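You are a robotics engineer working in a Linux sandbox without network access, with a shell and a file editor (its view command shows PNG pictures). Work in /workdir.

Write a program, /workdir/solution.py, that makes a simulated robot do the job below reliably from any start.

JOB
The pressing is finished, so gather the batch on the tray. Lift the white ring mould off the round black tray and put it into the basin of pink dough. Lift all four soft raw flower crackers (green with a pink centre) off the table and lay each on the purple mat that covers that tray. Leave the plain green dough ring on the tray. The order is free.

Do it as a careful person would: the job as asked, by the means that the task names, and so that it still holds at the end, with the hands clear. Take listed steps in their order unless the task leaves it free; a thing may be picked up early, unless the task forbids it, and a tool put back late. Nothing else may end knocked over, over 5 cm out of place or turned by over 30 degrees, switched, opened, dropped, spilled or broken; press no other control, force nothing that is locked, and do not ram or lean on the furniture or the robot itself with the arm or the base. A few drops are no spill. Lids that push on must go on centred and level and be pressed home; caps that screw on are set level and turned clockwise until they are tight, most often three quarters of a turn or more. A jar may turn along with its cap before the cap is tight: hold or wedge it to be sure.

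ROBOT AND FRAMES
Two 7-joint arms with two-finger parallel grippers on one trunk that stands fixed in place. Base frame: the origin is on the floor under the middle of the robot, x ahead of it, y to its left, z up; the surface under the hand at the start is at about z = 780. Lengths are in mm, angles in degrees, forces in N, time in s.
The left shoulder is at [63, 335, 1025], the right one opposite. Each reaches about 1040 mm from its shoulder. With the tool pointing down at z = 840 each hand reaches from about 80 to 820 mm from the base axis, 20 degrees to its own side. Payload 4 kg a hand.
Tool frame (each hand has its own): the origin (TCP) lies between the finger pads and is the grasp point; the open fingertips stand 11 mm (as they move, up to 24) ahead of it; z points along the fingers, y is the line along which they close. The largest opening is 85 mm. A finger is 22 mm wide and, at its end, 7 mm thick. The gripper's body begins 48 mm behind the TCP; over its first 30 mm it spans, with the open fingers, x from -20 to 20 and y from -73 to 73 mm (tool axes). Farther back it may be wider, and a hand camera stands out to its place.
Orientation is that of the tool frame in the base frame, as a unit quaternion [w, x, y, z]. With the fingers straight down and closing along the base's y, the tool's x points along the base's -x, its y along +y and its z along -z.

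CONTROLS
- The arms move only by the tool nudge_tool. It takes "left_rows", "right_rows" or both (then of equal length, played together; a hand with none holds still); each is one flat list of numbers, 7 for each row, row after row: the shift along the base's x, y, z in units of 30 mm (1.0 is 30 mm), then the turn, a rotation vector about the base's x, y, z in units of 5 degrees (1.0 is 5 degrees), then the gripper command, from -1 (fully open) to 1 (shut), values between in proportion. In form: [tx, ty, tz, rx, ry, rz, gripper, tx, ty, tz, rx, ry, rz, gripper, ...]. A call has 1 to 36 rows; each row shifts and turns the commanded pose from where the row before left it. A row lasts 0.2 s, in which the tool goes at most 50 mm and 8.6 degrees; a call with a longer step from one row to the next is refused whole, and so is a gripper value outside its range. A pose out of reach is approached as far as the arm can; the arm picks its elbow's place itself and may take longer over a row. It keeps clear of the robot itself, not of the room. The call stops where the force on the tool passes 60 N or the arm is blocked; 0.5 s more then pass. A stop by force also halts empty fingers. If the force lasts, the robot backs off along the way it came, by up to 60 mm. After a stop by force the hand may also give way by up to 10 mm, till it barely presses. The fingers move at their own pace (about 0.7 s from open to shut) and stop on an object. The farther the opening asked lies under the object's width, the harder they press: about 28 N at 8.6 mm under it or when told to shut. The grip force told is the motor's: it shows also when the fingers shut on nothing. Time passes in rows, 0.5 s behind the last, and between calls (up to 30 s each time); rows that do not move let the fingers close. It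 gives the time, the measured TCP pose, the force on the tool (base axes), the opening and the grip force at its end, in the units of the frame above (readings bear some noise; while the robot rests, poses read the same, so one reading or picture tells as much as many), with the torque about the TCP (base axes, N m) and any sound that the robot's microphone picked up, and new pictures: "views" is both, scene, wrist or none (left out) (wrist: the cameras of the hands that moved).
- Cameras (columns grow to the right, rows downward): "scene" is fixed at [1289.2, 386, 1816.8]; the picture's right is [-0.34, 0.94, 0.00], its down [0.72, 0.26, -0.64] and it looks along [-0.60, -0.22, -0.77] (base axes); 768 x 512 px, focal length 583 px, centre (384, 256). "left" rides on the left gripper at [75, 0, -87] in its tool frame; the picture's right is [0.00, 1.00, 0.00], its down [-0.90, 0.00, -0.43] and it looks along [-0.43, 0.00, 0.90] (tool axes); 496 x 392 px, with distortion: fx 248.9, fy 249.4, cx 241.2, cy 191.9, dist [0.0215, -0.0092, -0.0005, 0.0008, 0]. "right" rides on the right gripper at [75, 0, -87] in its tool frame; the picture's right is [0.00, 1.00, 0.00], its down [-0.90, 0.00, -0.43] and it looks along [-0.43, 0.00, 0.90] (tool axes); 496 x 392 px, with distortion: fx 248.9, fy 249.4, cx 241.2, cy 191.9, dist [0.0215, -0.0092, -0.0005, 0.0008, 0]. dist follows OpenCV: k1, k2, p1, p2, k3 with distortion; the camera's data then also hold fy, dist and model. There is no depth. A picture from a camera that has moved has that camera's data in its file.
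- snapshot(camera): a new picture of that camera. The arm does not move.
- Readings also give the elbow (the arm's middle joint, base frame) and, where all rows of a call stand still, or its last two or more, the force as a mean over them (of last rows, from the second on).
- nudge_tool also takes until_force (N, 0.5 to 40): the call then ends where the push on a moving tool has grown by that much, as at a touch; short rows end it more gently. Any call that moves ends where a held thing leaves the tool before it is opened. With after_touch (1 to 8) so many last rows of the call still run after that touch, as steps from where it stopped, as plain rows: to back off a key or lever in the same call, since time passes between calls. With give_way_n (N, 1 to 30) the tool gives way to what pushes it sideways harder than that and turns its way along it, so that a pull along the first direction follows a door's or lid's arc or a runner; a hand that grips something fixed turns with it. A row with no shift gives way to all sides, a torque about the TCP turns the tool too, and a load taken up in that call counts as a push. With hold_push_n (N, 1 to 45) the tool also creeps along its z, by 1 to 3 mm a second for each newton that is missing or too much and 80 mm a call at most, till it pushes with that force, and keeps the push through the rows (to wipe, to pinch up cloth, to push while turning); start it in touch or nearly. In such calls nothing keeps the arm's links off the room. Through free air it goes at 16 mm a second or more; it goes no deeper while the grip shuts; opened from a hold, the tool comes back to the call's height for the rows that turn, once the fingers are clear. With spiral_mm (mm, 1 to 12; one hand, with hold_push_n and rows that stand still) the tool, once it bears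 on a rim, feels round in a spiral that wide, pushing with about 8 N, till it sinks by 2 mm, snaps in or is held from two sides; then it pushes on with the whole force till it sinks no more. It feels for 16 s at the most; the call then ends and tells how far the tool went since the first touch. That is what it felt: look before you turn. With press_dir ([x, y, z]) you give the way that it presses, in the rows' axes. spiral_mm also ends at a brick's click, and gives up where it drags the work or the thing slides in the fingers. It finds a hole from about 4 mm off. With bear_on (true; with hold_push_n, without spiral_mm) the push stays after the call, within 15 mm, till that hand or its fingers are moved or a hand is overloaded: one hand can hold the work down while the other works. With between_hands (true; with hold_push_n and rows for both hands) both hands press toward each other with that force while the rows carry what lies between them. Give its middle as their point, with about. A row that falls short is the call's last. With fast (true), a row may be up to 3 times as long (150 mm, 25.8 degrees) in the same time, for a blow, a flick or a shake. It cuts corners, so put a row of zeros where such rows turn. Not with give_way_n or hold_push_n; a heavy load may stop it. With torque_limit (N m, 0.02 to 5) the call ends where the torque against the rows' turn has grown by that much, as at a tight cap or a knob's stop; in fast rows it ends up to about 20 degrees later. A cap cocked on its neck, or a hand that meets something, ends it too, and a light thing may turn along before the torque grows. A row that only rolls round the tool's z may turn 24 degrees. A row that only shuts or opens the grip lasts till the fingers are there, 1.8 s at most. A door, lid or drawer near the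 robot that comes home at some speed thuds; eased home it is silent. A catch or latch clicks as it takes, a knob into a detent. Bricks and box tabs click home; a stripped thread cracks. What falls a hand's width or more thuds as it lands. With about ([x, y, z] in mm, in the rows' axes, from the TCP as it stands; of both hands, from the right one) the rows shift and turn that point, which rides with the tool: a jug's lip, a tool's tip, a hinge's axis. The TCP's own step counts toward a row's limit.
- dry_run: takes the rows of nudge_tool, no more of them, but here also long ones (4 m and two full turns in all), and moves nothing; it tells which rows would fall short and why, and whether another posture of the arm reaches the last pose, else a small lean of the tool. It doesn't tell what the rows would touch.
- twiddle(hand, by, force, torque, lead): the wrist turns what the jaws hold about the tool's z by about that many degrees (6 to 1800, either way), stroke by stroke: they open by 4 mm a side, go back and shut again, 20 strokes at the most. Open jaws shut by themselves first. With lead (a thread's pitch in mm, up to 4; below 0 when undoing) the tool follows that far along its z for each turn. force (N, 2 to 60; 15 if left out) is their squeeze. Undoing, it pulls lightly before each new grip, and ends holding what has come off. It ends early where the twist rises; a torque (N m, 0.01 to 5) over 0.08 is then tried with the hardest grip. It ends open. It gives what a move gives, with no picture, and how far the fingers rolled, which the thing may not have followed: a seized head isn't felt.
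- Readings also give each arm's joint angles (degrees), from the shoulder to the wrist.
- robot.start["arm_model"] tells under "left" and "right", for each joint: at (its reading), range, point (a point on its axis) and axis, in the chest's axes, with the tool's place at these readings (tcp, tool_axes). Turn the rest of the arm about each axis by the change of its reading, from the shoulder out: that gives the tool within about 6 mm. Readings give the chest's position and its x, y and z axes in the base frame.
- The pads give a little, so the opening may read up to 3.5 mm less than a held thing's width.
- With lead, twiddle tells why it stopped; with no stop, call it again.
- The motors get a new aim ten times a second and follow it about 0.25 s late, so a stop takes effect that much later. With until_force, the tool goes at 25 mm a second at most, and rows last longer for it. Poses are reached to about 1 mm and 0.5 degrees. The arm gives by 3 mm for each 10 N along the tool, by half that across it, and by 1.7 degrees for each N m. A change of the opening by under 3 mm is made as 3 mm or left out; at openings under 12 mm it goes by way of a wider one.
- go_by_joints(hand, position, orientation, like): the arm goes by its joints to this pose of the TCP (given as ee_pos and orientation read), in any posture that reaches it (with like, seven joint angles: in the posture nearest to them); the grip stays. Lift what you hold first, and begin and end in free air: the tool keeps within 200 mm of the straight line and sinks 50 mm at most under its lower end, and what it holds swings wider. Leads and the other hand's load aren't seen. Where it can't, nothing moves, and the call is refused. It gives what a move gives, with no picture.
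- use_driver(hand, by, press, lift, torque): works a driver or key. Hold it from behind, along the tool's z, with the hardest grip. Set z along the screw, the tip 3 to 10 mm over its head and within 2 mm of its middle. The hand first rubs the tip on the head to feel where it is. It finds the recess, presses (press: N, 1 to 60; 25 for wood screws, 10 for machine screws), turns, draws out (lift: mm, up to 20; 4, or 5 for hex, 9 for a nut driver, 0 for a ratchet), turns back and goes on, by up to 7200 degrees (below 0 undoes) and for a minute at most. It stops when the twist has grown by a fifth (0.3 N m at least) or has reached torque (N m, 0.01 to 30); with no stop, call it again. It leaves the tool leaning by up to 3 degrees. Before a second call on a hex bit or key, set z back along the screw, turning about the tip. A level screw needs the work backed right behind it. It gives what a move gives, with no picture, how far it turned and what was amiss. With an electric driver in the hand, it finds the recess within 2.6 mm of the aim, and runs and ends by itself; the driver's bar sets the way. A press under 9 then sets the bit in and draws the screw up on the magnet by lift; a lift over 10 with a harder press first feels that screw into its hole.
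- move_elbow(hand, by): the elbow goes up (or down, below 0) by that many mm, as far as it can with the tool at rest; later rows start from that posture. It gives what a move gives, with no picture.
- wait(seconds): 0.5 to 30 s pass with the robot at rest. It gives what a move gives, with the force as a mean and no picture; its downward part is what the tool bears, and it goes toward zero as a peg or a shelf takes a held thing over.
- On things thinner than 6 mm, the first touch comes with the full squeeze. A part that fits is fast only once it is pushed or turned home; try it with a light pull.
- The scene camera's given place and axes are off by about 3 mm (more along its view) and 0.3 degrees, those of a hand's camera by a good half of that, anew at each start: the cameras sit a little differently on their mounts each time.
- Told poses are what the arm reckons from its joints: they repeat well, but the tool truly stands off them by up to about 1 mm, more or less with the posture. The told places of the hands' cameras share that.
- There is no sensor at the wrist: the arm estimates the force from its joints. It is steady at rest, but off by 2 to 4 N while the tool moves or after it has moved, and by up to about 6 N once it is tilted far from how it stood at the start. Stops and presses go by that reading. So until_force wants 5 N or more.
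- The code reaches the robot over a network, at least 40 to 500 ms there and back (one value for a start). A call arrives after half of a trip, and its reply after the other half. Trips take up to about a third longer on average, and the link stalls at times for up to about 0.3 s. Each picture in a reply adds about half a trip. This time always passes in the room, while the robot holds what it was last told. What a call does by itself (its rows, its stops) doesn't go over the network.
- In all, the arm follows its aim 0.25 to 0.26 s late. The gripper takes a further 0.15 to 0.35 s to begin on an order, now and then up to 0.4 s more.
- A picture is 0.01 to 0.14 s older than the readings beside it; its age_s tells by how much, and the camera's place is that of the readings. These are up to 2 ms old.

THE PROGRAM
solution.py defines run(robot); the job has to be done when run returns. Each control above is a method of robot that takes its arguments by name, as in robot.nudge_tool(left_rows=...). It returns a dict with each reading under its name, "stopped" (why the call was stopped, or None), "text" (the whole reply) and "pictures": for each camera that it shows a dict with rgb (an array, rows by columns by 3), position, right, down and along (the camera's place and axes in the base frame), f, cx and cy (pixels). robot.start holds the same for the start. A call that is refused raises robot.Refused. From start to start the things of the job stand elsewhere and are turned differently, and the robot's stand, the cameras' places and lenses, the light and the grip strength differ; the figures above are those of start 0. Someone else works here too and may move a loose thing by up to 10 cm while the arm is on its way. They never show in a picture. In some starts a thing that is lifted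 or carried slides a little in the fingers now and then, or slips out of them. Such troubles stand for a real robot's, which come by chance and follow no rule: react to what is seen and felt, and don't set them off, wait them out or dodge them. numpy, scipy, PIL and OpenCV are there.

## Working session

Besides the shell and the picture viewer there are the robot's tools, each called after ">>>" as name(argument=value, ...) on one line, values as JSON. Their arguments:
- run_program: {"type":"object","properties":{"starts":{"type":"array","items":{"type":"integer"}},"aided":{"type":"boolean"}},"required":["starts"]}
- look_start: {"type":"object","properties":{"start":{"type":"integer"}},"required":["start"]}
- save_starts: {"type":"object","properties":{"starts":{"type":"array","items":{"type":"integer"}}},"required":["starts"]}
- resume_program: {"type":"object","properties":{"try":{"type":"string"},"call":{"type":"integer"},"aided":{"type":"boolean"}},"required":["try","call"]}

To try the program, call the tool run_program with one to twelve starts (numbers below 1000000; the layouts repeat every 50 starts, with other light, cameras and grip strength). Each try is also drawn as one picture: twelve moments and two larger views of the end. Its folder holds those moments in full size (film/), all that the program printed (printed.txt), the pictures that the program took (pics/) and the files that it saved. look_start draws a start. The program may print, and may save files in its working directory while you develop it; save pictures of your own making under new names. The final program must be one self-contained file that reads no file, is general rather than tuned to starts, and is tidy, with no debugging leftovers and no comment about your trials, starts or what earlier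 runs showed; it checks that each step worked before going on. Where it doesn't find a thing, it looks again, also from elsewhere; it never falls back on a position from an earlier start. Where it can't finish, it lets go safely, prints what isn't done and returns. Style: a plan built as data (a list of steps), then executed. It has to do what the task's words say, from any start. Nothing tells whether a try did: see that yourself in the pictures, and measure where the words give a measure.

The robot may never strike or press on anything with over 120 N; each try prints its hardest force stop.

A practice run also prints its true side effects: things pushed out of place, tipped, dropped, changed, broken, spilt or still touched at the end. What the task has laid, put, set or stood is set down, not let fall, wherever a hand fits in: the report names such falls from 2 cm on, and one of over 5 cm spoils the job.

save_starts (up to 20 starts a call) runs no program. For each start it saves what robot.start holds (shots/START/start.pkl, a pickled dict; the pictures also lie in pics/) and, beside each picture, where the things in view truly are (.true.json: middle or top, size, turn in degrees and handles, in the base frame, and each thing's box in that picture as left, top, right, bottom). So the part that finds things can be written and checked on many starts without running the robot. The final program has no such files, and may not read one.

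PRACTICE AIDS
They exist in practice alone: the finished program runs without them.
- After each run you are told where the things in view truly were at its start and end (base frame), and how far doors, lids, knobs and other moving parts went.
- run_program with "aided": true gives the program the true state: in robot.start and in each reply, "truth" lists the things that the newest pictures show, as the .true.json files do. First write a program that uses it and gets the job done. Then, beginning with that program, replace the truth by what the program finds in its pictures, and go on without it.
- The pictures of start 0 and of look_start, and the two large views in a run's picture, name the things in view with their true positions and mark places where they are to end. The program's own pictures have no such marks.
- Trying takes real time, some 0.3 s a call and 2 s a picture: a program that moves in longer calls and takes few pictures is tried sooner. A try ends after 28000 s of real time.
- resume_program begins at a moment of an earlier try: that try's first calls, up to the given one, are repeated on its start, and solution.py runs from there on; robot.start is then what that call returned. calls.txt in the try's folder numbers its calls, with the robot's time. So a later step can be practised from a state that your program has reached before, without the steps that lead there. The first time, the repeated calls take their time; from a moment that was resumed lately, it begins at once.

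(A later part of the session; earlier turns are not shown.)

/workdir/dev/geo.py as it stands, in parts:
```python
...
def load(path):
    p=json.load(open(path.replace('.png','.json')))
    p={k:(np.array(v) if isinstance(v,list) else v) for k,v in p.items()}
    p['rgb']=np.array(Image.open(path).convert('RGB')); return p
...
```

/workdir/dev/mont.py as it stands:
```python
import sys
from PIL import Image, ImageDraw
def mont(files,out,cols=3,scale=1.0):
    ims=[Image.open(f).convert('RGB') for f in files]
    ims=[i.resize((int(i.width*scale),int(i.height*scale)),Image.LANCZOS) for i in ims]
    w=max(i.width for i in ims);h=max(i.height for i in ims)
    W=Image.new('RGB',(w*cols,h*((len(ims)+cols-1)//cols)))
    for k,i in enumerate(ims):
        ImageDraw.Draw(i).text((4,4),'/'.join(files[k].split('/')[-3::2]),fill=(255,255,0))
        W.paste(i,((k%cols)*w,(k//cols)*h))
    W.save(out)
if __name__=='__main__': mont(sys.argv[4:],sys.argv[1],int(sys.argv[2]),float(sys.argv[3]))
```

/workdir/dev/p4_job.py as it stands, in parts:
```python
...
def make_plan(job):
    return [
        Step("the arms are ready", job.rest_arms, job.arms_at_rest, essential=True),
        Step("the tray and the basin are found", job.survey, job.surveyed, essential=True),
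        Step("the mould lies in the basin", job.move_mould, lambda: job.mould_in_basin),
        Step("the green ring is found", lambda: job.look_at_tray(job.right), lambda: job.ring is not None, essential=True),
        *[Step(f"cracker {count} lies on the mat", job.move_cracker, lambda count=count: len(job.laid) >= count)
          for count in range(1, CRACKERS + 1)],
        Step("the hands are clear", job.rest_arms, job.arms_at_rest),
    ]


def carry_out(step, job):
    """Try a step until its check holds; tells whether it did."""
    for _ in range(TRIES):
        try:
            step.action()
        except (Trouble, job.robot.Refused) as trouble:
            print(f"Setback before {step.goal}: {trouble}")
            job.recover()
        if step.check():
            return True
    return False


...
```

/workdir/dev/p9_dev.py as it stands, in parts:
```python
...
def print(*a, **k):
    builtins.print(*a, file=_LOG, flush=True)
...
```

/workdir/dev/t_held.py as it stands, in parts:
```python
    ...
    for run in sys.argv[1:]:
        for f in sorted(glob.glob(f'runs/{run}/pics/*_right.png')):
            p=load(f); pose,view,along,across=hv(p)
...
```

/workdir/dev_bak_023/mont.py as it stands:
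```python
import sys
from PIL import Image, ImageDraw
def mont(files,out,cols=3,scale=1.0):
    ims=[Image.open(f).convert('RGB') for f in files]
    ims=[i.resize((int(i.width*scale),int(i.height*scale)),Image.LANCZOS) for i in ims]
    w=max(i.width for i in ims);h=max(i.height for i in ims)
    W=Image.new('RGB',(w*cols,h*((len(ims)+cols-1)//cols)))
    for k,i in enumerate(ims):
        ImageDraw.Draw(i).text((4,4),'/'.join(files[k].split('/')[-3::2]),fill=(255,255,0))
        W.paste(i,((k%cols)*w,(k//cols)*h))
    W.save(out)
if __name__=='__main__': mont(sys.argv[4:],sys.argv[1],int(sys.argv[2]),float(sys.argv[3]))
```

>>> run_program(starts=[15,17,18,19,4], aided=true)

```text
start 15: the program ran to its end; ended at 545 s after 236 calls; force stops 0; side effects: mould was dropped, not set down; ring mould was let fall 15 cm into its place; picture: runs/024_start15/film.png
truly, at the start (base frame, mm): ring mould middle [360.0, -49.0, 843.0], turned 18.0 degrees; pink dough basin middle [734.0, 450.0, 863.0], turned -90.0 degrees; raw flower cracker middle [302.0, -335.0, 784.0]; round tray top top [399.0, 8.0, 832.0], turned -90.0 degrees; raw flower cracker middle [311.0, -449.0, 784.0]; raw flower cracker middle [435.0, -306.0, 785.0]; raw flower cracker middle [450.0, -449.0, 784.0]; net mat middle [403.0, 12.0, 833.0], its own corners [[261.0, 158.0, 833.0], [270.0, -144.0, 833.0], [545.0, -134.0, 833.0], [535.0, 166.0, 833.0]], 100% lying open; net mat middle [398.0, 8.0, 834.0], its own corners [[268.0, 157.0, 834.0], [246.0, -124.0, 834.0], [528.0, -142.0, 834.0], [533.0, 154.0, 834.0]], 100% lying open; net mat middle [390.0, 3.0, 835.0], its own corners [[250.0, 143.0, 835.0], [252.0, -135.0, 835.0], [512.0, -151.0, 835.0], [529.0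, 142.0, 835.0]], 100% lying open; round footed tray middle [399.0, 8.0, 806.0], turned -90.0 degrees; green dough ring middle [386.0, 142.0, 839.0]
truly, at the end (base frame, mm): ring mould middle [729.0, 309.0, 833.0], turned 175.0 degrees; pink dough basin middle [734.0, 450.0, 863.0], turned -90.0 degrees; raw flower cracker middle [362.0, -60.0, 841.0]; round tray top top [422.0, 8.0, 832.0], turned -100.0 degrees; raw flower cracker middle [406.0, -230.0, 807.0]; raw flower cracker middle [366.0, 43.0, 841.0]; raw flower cracker middle [521.0, 14.0, 841.0]; green dough paddle middle [316.0, 626.0, 932.0], turned 121.0 degrees; pink dough plunger middle [342.0, 409.0, 815.0], turned 16.0 degrees; pink dough press middle [338.0, 422.0, 813.0], turned 16.0 degrees; pink dough paddle middle [602.0, 437.0, 894.0], turned 29.0 degrees; packing strap offcut middle [512.0, 336.0, 780.0], its own corners [[415.0, 319.0, 780.0], [409.0, 302.0, 780.0], [614.0, 355.0, 780.0], [610.0, 369.0, 780.0]], 100% lying open; green dough middle [436.0, 711.0, 844.0]; green dough plunger middle [498.0, 779.0, 935.0], turned 103.0 degrees; green dough basin middle [426.0, 757.0, 863.0], turned -90.0 degrees; pink dough middle [674.0, 434.0, 806.0]

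start 17: the program ran to its end; ended at 591 s after 314 calls; force stops 1, the hardest at 70 N; side effects: none; picture: runs/024_start17/film.png
truly, at the start (base frame, mm): ring mould middle [510.0, 9.0, 842.0], turned 75.0 degrees; pink dough basin middle [734.0, 500.0, 863.0], turned -90.0 degrees; raw flower cracker middle [302.0, -285.0, 784.0]; round tray top top [399.0, 58.0, 832.0], turned -90.0 degrees; raw flower cracker middle [311.0, -399.0, 784.0]; raw flower cracker middle [435.0, -256.0, 785.0]; raw flower cracker middle [450.0, -399.0, 784.0]; net mat middle [398.0, 58.0, 834.0], its own corners [[268.0, 207.0, 834.0], [246.0, -74.0, 834.0], [528.0, -92.0, 834.0], [533.0, 204.0, 834.0]], 100% lying open; net mat middle [390.0, 53.0, 835.0], its own corners [[250.0, 193.0, 835.0], [252.0, -85.0, 835.0], [513.0, -101.0, 835.0], [529.0, 192.0, 835.0]], 100% lying open; net mat middle [403.0, 62.0, 833.0], its own corners [[261.0, 208.0, 833.0], [270.0, -94.0, 833.0], [545.0, -84.0, 833.0], [535.0, 216.0, 833.0]], 100% lying open; round footed tray middle [399.0, 58.0, 806.0], turned -90.0 degrees; green dough ring middle [386.0, 192.0, 839.0]
truly, at the end (base frame, mm): ring mould middle [796.0, 542.0, 793.0], turned 84.0 degrees; pink dough basin middle [734.0, 500.0, 863.0], turned -90.0 degrees; raw flower cracker middle [482.0, 96.0, 840.0]; round tray top top [399.0, 58.0, 832.0], turned -90.0 degrees; raw flower cracker middle [484.0, -106.0, 842.0]; raw flower cracker middle [357.0, -19.0, 842.0]; raw flower cracker middle [329.0, 97.0, 840.0]; pink dough plunger middle [342.0, 459.0, 815.0], turned 16.0 degrees; pink dough press middle [338.0, 472.0, 813.0], turned 16.0 degrees; green dough paddle middle [316.0, 676.0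, 932.0], turned 121.0 degrees; pink dough paddle middle [603.0, 487.0, 893.0], turned 30.0 degrees; bamboo stick middle [449.0, 451.0, 782.0], turned -86.0 degrees; packing strap offcut middle [512.0, 386.0, 780.0], its own corners [[415.0, 369.0, 780.0], [409.0, 352.0, 780.0], [614.0, 405.0, 780.0], [610.0, 419.0, 780.0]], 100% lying open; green dough ring middle [389.0, 190.0, 839.0]; pink dough middle [674.0, 484.0, 806.0]; green dough middle [436.0, 761.0, 844.0]

start 18: the program ran to its end; ended at 511 s after 272 calls; force stops 0; side effects: mat was pushed out of place; mat was pushed out of place; picture: runs/024_start18/film.png
truly, at the start (base frame, mm): ring mould middle [299.0, -42.0, 844.0], turned 28.0 degrees; pink dough basin middle [734.0, 450.0, 863.0], turned -90.0 degrees; raw flower cracker middle [302.0, -335.0, 784.0]; round tray top top [399.0, 8.0, 832.0], turned -90.0 degrees; raw flower cracker middle [311.0, -449.0, 784.0]; raw flower cracker middle [435.0, -306.0, 785.0]; raw flower cracker middle [450.0, -449.0, 784.0]; net mat middle [390.0, 3.0, 836.0], its own corners [[250.0, 142.0, 835.0], [252.0, -134.0, 835.0], [512.0, -151.0, 835.0], [529.0, 142.0, 835.0]], 100% lying open; net mat middle [398.0, 8.0, 834.0], its own corners [[268.0, 157.0, 834.0], [246.0, -123.0, 834.0], [528.0, -142.0, 834.0], [533.0, 154.0, 834.0]], 100% lying open; net mat middle [403.0, 12.0, 833.0], its own corners [[261.0, 158.0, 833.0], [270.0, -144.0, 833.0], [545.0, -134.0, 833.0], [535.0, 166.0, 833.0]], 100% lying open; round footed tray middle [399.0, 8.0, 806.0], turned -90.0 degrees; green dough ring middle [386.0, 142.0, 839.0]
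truly, at the end (base frame, mm): ring mould middle [792.0, 497.0, 793.0], turned -50.0 degrees; pink dough basin middle [734.0, 450.0, 863.0], turned -90.0 degrees; raw flower cracker middle [526.0, -65.0, 840.0]; round tray top top [459.0, 33.0, 832.0], turned -111.0 degrees; raw flower cracker middle [502.0, -118.0, 844.0]; raw flower cracker middle [397.0, -220.0, 785.0]; raw flower cracker middle [381.0, -50.0, 841.0]; green dough paddle middle [316.0, 626.0, 932.0], turned 121.0 degrees; pink dough plunger middle [342.0, 409.0, 815.0], turned 16.0 degrees; pink dough press middle [338.0, 422.0, 813.0], turned 16.0 degrees; pink dough paddle middle [603.0, 437.0, 893.0], turned 30.0 degrees; packing strap offcut middle [512.0, 336.0, 780.0], its own corners [[415.0, 319.0, 780.0], [409.0, 302.0, 780.0], [614.0, 355.0, 780.0], [610.0, 369.0, 780.0]], 100% lying open; green dough middle [436.0, 711.0, 844.0]; green dough plunger middle [498.0, 779.0, 935.0], turned 103.0 degrees; green dough basin middle [426.0, 757.0, 863.0], turned -90.0 degrees; pink dough middle [674.0, 434.0, 806.0]

start 19: the program ran to its end; ended at 494 s after 233 calls; force stops 0; side effects: none; picture: runs/024_start19/film.png
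truly, at the start (base frame, mm): ring mould middle [372.0, -21.0, 843.0], turned -127.0 degrees; pink dough basin middle [734.0, 450.0, 863.0], turned -90.0 degrees; raw flower cracker middle [302.0, -335.0, 784.0]; round tray top top [399.0, 8.0, 832.0], turned -90.0 degrees; raw flower cracker middle [311.0, -449.0, 784.0]; raw flower cracker middle [435.0, -306.0, 785.0]; raw flower cracker middle [450.0, -449.0, 784.0]; net mat middle [390.0, 3.0, 835.0], its own corners [[250.0, 143.0, 835.0], [252.0, -135.0, 835.0], [513.0, -151.0, 835.0], [529.0, 142.0, 835.0]], 100% lying open; net mat middle [398.0, 8.0, 834.0], its own corners [[268.0, 157.0, 834.0], [246.0, -124.0, 834.0], [528.0, -142.0, 834.0], [533.0, 154.0, 834.0]], 100% lying open; net mat middle [403.0, 12.0, 833.0], its own corners [[261.0, 158.0, 833.0], [270.0, -144.0, 833.0], [545.0, -134.0, 833.0], [535.0, 166.0, 833.0]], 100% lying open; round footed tray middle [399.0, 8.0, 806.0], turned -90.0 degrees; green dough ring middle [386.0, 142.0, 839.0]
truly, at the end (base frame, mm): ring mould middle [794.0, 490.0, 793.0], turned -158.0 degrees; pink dough basin middle [734.0, 450.0, 863.0], turned -90.0 degrees; raw flower cracker middle [474.0, 17.0, 840.0]; round tray top top [405.0, 9.0, 832.0], turned -93.0 degrees; raw flower cracker middle [387.0, -231.0, 808.0]; raw flower cracker middle [444.0, -73.0, 841.0]; raw flower cracker middle [322.0, 35.0, 840.0]; green dough paddle middle [316.0, 626.0, 932.0], turned 121.0 degrees; pink dough plunger middle [342.0, 409.0, 815.0], turned 16.0 degrees; pink dough press middle [338.0, 422.0, 813.0], turned 16.0 degrees; pink dough paddle middle [603.0, 437.0, 893.0], turned 29.0 degrees; bamboo stick middle [449.0, 401.0, 782.0], turned -86.0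 degrees; packing strap offcut middle [512.0, 336.0, 780.0], its own corners [[415.0, 319.0, 780.0], [409.0, 302.0, 780.0], [614.0, 355.0, 780.0], [610.0, 369.0, 780.0]], 100% lying open; green dough middle [436.0, 711.0, 844.0]; green dough plunger middle [498.0, 779.0, 935.0], turned 103.0 degrees; green dough basin middle [426.0, 757.0, 863.0], turned -90.0 degrees

start 4: the program ran to its end; ended at 549 s after 271 calls; force stops 0; side effects: none; picture: runs/024_start4/film.png
truly, at the start (base frame, mm): ring mould middle [244.0, 35.0, 842.0], turned 169.0 degrees; pink dough basin middle [684.0, 500.0, 863.0], turned -90.0 degrees; raw flower cracker middle [252.0, -285.0, 784.0]; round tray top top [349.0, 58.0, 832.0], turned -90.0 degrees; raw flower cracker middle [261.0, -399.0, 784.0]; raw flower cracker middle [385.0, -256.0, 785.0]; raw flower cracker middle [400.0, -399.0, 784.0]; net mat middle [348.0, 58.0, 834.0], its own corners [[218.0, 207.0, 834.0], [196.0, -74.0, 834.0], [478.0, -92.0, 834.0], [483.0, 204.0, 834.0]], 100% lying open; net mat middle [353.0, 62.0, 833.0], its own corners [[211.0, 208.0, 833.0], [220.0, -94.0, 833.0], [495.0, -84.0, 833.0], [485.0, 216.0, 833.0]], 100% lying open; net mat middle [340.0, 53.0, 835.0], its own corners [[200.0, 193.0, 835.0], [202.0, -85.0, 835.0], [462.0, -101.0, 835.0], [479.0, 192.0, 835.0]], 100% lying open; round footed tray middle [349.0, 58.0, 806.0], turned -90.0 degrees; green dough ring middle [336.0, 192.0, 839.0]
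truly, at the end (base frame, mm): ring mould middle [744.0, 543.0, 793.0], turned 126.0 degrees; pink dough basin middle [684.0, 500.0, 863.0], turned -90.0 degrees; raw flower cracker middle [263.0, 114.0, 841.0]; round tray top top [349.0, 61.0, 832.0], turned -90.0 degrees; raw flower cracker middle [396.0, 37.0, 840.0]; raw flower cracker middle [296.0, 12.0, 842.0]; raw flower cracker middle [416.0, 134.0, 840.0]; pink dough paddle middle [553.0, 487.0, 893.0], turned 30.0 degrees; pink dough plunger middle [292.0, 459.0, 815.0], turned 16.0 degrees; pink dough press middle [288.0, 472.0, 813.0], turned 16.0 degrees; green dough paddle middle [266.0, 676.0, 932.0], turned 121.0 degrees; bamboo stick middle [399.0, 451.0, 782.0], turned -86.0 degrees; packing strap offcut middle [462.0, 386.0, 780.0], its own corners [[365.0, 369.0, 780.0], [359.0, 352.0, 780.0], [564.0, 405.0, 780.0], [560.0, 419.0, 780.0]], 100% lying open; green dough ring middle [309.0, 210.0, 839.0]; pink dough middle [624.0, 484.0, 806.0]; green dough middle [386.0, 761.0, 844.0]
```

```bash
cd /workdir && for s in 15 17 18 19 4; do echo == $s; grep -v "^  " runs/024_start$s/log.txt | cut -c1-170 | sed 's/\.0//g; s/Setback before//; s/lies on the mat//' | uniq -c | cut -c5-; done
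```

```text
== 15
  1 EMULATED drop at [625. 262. 998.] [[729, 309, 833]]
  1  the mould lies in the basin: emulated slip
  1 EMULATED drop at [ 459. -248.  861.] [[302, -335, 784], [311, -449, 784], [336, 49, 841], [458, -249, 785]]
  1  cracker 2 : emulated slip
  1 EMULATED drop at [ 401. -233.  861.] [[302, -335, 784], [411, -223, 807], [334, 49, 841], [490, 50, 841]]
  1  cracker 3 : emulated slip
  2  cracker 3 : the cracker is no longer where it was
  2  cracker 4 : no further cracker is to be seen
  1  cracker 4 : the cracker is no longer where it was
  1 Not done: cracker 4 
== 17
  1 EMULATED drop at [566.  82. 939.] [[553, 122, 845]]
  1  the mould lies in the basin: emulated slip
  1 EMULATED drop at [ 391. -145.  861.] [[302, -285, 784], [311, -399, 784], [438, -196, 787], [450, -399, 784]]
  1  cracker 1 : emulated slip
  1  cracker 1 : the cracker does not lie flat between the fingers
  1 EMULATED drop at [ 406. -147.  861.] [[302, -285, 784], [355, -201, 788], [447, -198, 786], [327, 99, 840]]
  1  cracker 2 : emulated slip
  1  cracker 2 : the cracker does not lie flat between the fingers
  2  cracker 3 : the finger did not come down on the bare surface
  1  cracker 4 : the cracker does not lie flat between the fingers
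  1 Setback while recovering: stopped in row 3 (right hand): the held thing left the tool; the commanded pose is now the measured one
  1  cracker 4 : the cracker does not lie flat between the fingers
  1  cracker 4 : the finger did not come down on the bare surface
  1  cracker 4 : stopped in row 1 (right hand): the force on the tool passed its limit at 70 N (the readings are from after the stop); the comman
  1 Not done: cracker 4 
== 18
  1 EMULATED drop at [537. 195. 998.] [[535, 216, 789]]
  1  the mould lies in the basin: emulated slip
  1 EMULATED drop at [ 405. -214.  861.] [[302, -335, 784], [311, -449, 784], [397, -218, 812], [450, -449, 784]]
  1  cracker 1 : emulated slip
  1  cracker 1 : the cracker is no longer where it was
  1 EMULATED drop at [ 396. -223.  861.] [[302, -335, 784], [448, -212, 809], [397, -218, 811], [329, 40, 840]]
  1  cracker 2 : emulated slip
  1  cracker 2 : the cracker does not lie flat between the fingers
  1 Setback while recovering: stopped in row 4 (right hand): the held thing left the tool; the commanded pose is now the measured one
  1  cracker 3 : the cracker is no longer where it was
  1  cracker 3 : no further cracker is to be seen
  1  cracker 3 : the cracker is no longer where it was
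  2  cracker 4 : no further cracker is to be seen
  2  cracker 4 : the finger did not come down on the bare surface
  1 Not done: cracker 4 
== 19
  1 EMULATED drop at [549. 180. 998.] [[530, 243, 789]]
  1  the mould lies in the basin: emulated slip
  1 EMULATED drop at [ 373. -144.  861.] [[302, -335, 784], [311, -449, 784], [379, -140, 841], [450, -449, 784]]
  1  cracker 1 : emulated slip
  1 EMULATED drop at [ 389. -233.  861.] [[302, -335, 784], [398, -224, 807], [379, -140, 841], [320, 47, 840]]
  1  cracker 2 : emulated slip
  1  cracker 2 : the cracker is no longer where it was
  1  cracker 3 : the cracker is no longer where it was
  1  cracker 4 : no further cracker is to be seen
  2  cracker 4 : the cracker is no longer where it was
  1  cracker 4 : no further cracker is to be seen
  1 Not done: cracker 4 
== 4
  1 EMULATED drop at [380. 132. 945.] [[367, 172, 849]]
  1  the mould lies in the basin: emulated slip
  1 EMULATED drop at [ 394. -107.  861.] [[252, -285, 784], [261, -399, 784], [401, -111, 847], [400, -399, 784]]
  1  cracker 1 : emulated slip
  1  cracker 1 : the cracker is no longer where it was
  1 EMULATED drop at [298. -86. 861.] [[302, -90, 841], [261, -399, 784], [337, -168, 785], [417, 134, 840]]
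  1  cracker 2 : emulated slip
  1  cracker 3 : the finger did not come down on the bare surface
  1  cracker 4 : the cracker is no longer where it was
  1  cracker 4 : the cracker does not lie flat between the fingers
```

View /workdir/runs/024_start18/film.png

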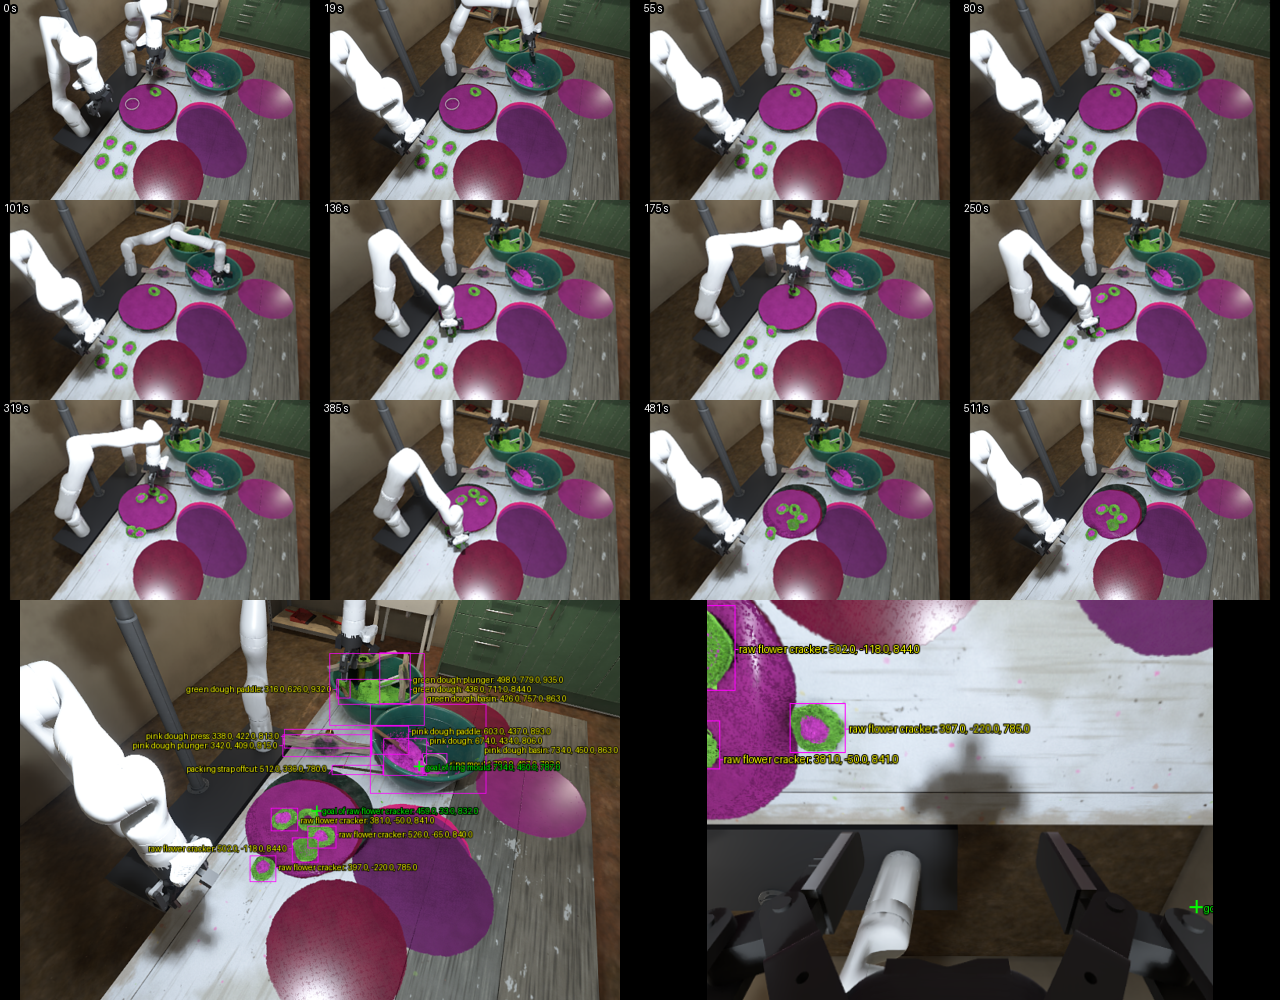

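```bash
cd /workdir && sed -n '/cracker 1/,$p' runs/024_start17/log.txt | grep -v "down \|open \|pressed\|drawn\|EMUL" | cut -c1-150 | sed 's/; w.*|//; s/Setback before//' | head -64
```

```text
 cracker 1 lies on the mat: emulated slip
  jaws     t 143 0.00 0.00 0.48  z 787 top 794 rel -73.8 d 42 56
  tray     t 152  [406.  60.] laid 0 on [[-8.0, 120.0]] | err [7. 2.]
  felt     t 165 1 780.09 77.27 250.00 [6.6, 36.6, -15.2, 111.7, 11.5, 36.2, 41.3]
  level    t 168   z 786 top 792 rel 5.8 d -5 13
  jaws     t 170 0.07 0.29 1.00  z 786 top 792 rel 6.1 d -6 4
 cracker 1 lies on the mat: the cracker does not lie flat between the fingers
  jaws     t 170 0.07 0.29 1.00  z 786 top 792 rel 6.1 d -6 4
  jaws     t 171 0.69 0.70 1.00  z 786 top 792 rel 6.2 d -7 3
  strip    t 176 9.93 32.57  z 786 top 792 rel 4.4 d -6 13
  raised   t 187 [0.6 7.4]  z 786 top 791 rel -42.2 d -6 -38
  tray     t 196  [406.  60.] laid 0 on [[-10.0, 122.0]] | err [7. 2.]
  felt     t 210 1 779.29 85.54 260.00 [-23.3, 38.2, -19.2, 109.6, 18.6, 39.1, 72.5]
  level    t 212   z 784 top 793 rel 4.2 d 0 6
  jaws     t 214 1.00 1.00 0.94  z 786 top 798 rel 6.1 d 0 3
  jaws     t 217 0.98 0.97 0.89  z 867 top 879 rel 6.6 d 0 1
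  jaws     t 220 0.99 0.97 0.84  z 867 top 879 rel 6.5 d -1 2
  strip    t 225 0.31 40.00  z 841 top 850 rel 3.1 d -0 2
  raised   t 236 [2.8 3.7]  z 840 top 848 rel -44.0 d -1 -43
  tray     t 239  [406.  60.] laid 1 on [[-10.0, 122.0], [-82.0, 38.0]] | err [7. 2.]
  felt     t 251 1 779.39 86.84 130.00 [-16.9, 24.6, 4.3, 140.9, -22.3, 13.7, -7.5]
  level    t 253   z 784 top 793 rel 4.2 d 6 11
  jaws     t 256 1.00 0.95 0.68  z 787 top 799 rel 7.2 d 7 4
  jaws     t 258 1.00 0.91 0.80  z 868 top 878 rel 6.1 d 6 3
 cracker 2 lies on the mat: emulated slip
  jaws     t 271 0.09 0.00 0.15  z 786 top 791 rel -75.0 d -64 -18
  tray     t 284  [406.  60.] laid 1 on [[-10.0, 122.0], [-80.0, 40.0]] | err [7. 2.]
  felt     t 303 -1 779.59 96.00 270.00 [2.6, 31.6, -33.0, 133.2, 50.9, 24.5, 11.4]
  level    t 305   z 788 top 797 rel 8.3 d 5 2
  jaws     t 308 0.00 0.91 0.54  z 788 top 798 rel 8.1 d 7 1
 cracker 2 lies on the mat: the cracker does not lie flat between the fingers
  jaws     t 308 0.00 0.91 0.54  z 788 top 798 rel 8.1 d 7 1
  jaws     t 309 0.00 0.94 0.56  z 788 top 798 rel 7.9 d 7 1
  strip    t 313 3.69 38.81  z 789 top 799 rel 6.4 d 2 6
  raised   t 325 [15.7 50.7]  z 794 top 830 rel -34.1 d -8 -15
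  strip    t 327 7.92 34.58  z 787 top 796 rel -2.0 d -6 -15
  raised   t 338 [ 3.6 37.1]  z 786 top 791 rel -42.0 d 2 1
  tray     t 348  [406.  60.] laid 1 on [[-10.0, 122.0], [-80.0, 36.0]] | err [7. 2.]
  felt     t 362 1 779.49 86.50 270.00 [-0.2, 26.4, -13.7, 138.1, 14.7, 20.4, 63.9]
  level    t 364   z 784 top 793 rel 4.3 d 6 10
  jaws     t 366 0.87 1.00 0.94  z 789 top 801 rel 9.5 d 7 1
  jaws     t 369 0.85 1.00 0.95  z 870 top 882 rel 8.6 d 7 1
  jaws     t 372 0.76 1.00 0.93  z 869 top 881 rel 8.4 d 8 1
  strip    t 376 -8.87 33.63  z 840 top 849 rel 1.5 d 6 -6
  raised   t 388 [2.  4.3]  z 840 top 848 rel -44.2 d 5 45
  tray     t 390  [406.  60.] laid 2 on [[70.0, 36.0], [-8.0, 120.0], [-80.0, 36.0]] | err [7. 2.]
  felt     t 399 -1 783.20 83.67 280.00 [16.4, 29.0, -10.7, 128.2, 19.1, 20.2, 56.5]
  tray     t 409  [406.  60.] laid 2 on [[70.0, 38.0], [-8.0, 120.0], [-82.0, 38.0]] | err [7. 2.]
  felt     t 424 -1 783.10 83.68 280.00 [5.7, 31.2, -25.3, 127.9, 37.7, 23.9, 38.0]
  tray     t 435  [406.  60.] laid 2 on [[70.0, 40.0], [-10.0, 120.0], [-80.0, 40.0]] | err [7. 2.]
  felt     t 450 -1 779.59 104.02 120.00 [33.7, 38.5, 19.7, 107.2, -17.5, 41.1, -64.0]
  level    t 452   z 785 top 791 rel 5.2 d -8 -2
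  jaws     t 454 0.96 0.86 1.00  z 786 top 792 rel 6.2 d -9 0
  jaws     t 457 0.97 0.80 1.00  z 863 top 870 rel 2.2 d -9 -0
  jaws     t 459 0.98 0.84 1.00  z 861 top 869 rel 0.9 d -8 -0
  strip    t 464 4.46 38.04  z 842 top 848 rel 3.9 d -9 2
  raised   t 476 [0.9 1.9]  z 842 top 847 rel -42.0 d -9 -44
  tray     t 478  [406.  60.] laid 3 on [[70.0, 40.0], [-56.0, -72.0], [-10.0, 122.0], [-82.0, 40.0]] | err [7. 2.]
  felt     t 490 1 780.79 94.36 260.00 [14.5, 32.8, -9.4, 119.3, 5.4, 31.6, 52.9]
  level    t 492   z 785 top 792 rel 3.8 d 3 -8
  jaws     t 494 0.00 0.00 0.00  z 785 top 795 rel 3.8 d 1 -4
 cracker 4 lies on the mat: the cracker does not lie flat between the fingers
  jaws     t 495 0.00 0.00 0.00  z 785 top 795 rel 3.8 d 1 -4
Setback while recovering: stopped in row 3 (right hand): the held thing left the tool; the commanded pose is now the measured one
```

```bash
cd /workdir && cat > dev/at.py <<'E'
import sys,glob,subprocess,os
# at.py run side out cols scale t1 t2 ... : montage of pictures taken nearest to these robot times
run,side,out,cols,scale=sys.argv[1:6]
fs=sorted(glob.glob(f'runs/{run}/pics/*_{side}.png'))
calls=[l.split() for l in open(f'runs/{run}/calls.txt') if l[0].isdigit()]
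# picture numbers count dry runs and refused calls differently; map by order of file mtime is unreliable, so use json time if present
import json
ts=[]
for f in fs:
    j=json.load(open(f[:-4]+'.json')); ts.append(j.get('time_s'))
print(ts[:3], len(fs), len(calls), os.path.basename(fs[-1]))
E
python3 dev/at.py 024_start17 right x 3 1; head -5 runs/024_start17/calls.txt; ls runs/024_start17/pics/*_right.png | sed 's/.*\///; s/_right.png//' | tr '\n' ' '
```

```text
[None, None, None] 114 314 355_right.png
1 6.9 s go_by_joints
2 14.0 s go_by_joints
3 14.1 s snapshot
4 16.6 s nudge_tool
5 16.8 s snapshot
000 041 073 077 079 081 086 088 091 092 098 102 104 107 111 113 114 117 118 120 121 122 128 131 133 136 140 141 143 145 146 148 149 150 152 154 157 159 163 165 172 174 179 183 185 187 191 193 194 197 198 199 200 201 203 204 205 206 207 213 216 218 220 225 226 227 229 230 231 233 234 236 238 240 242 250 253 255 257 265 268 270 272 277 278 279 281 282 283 284 286 288 290 292 294 298 299 303 307 309 311 315 316 321 325 327 329 331 333 340 345 347 349 355 
```

```bash
cd /workdir && python3 dev/mont.py v/a1.png 4 0.75 runs/024_start17/pics/{102,107,111,113,179,183,187,191,250,253,311,315}_right.png
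```

```text
(no output)
```

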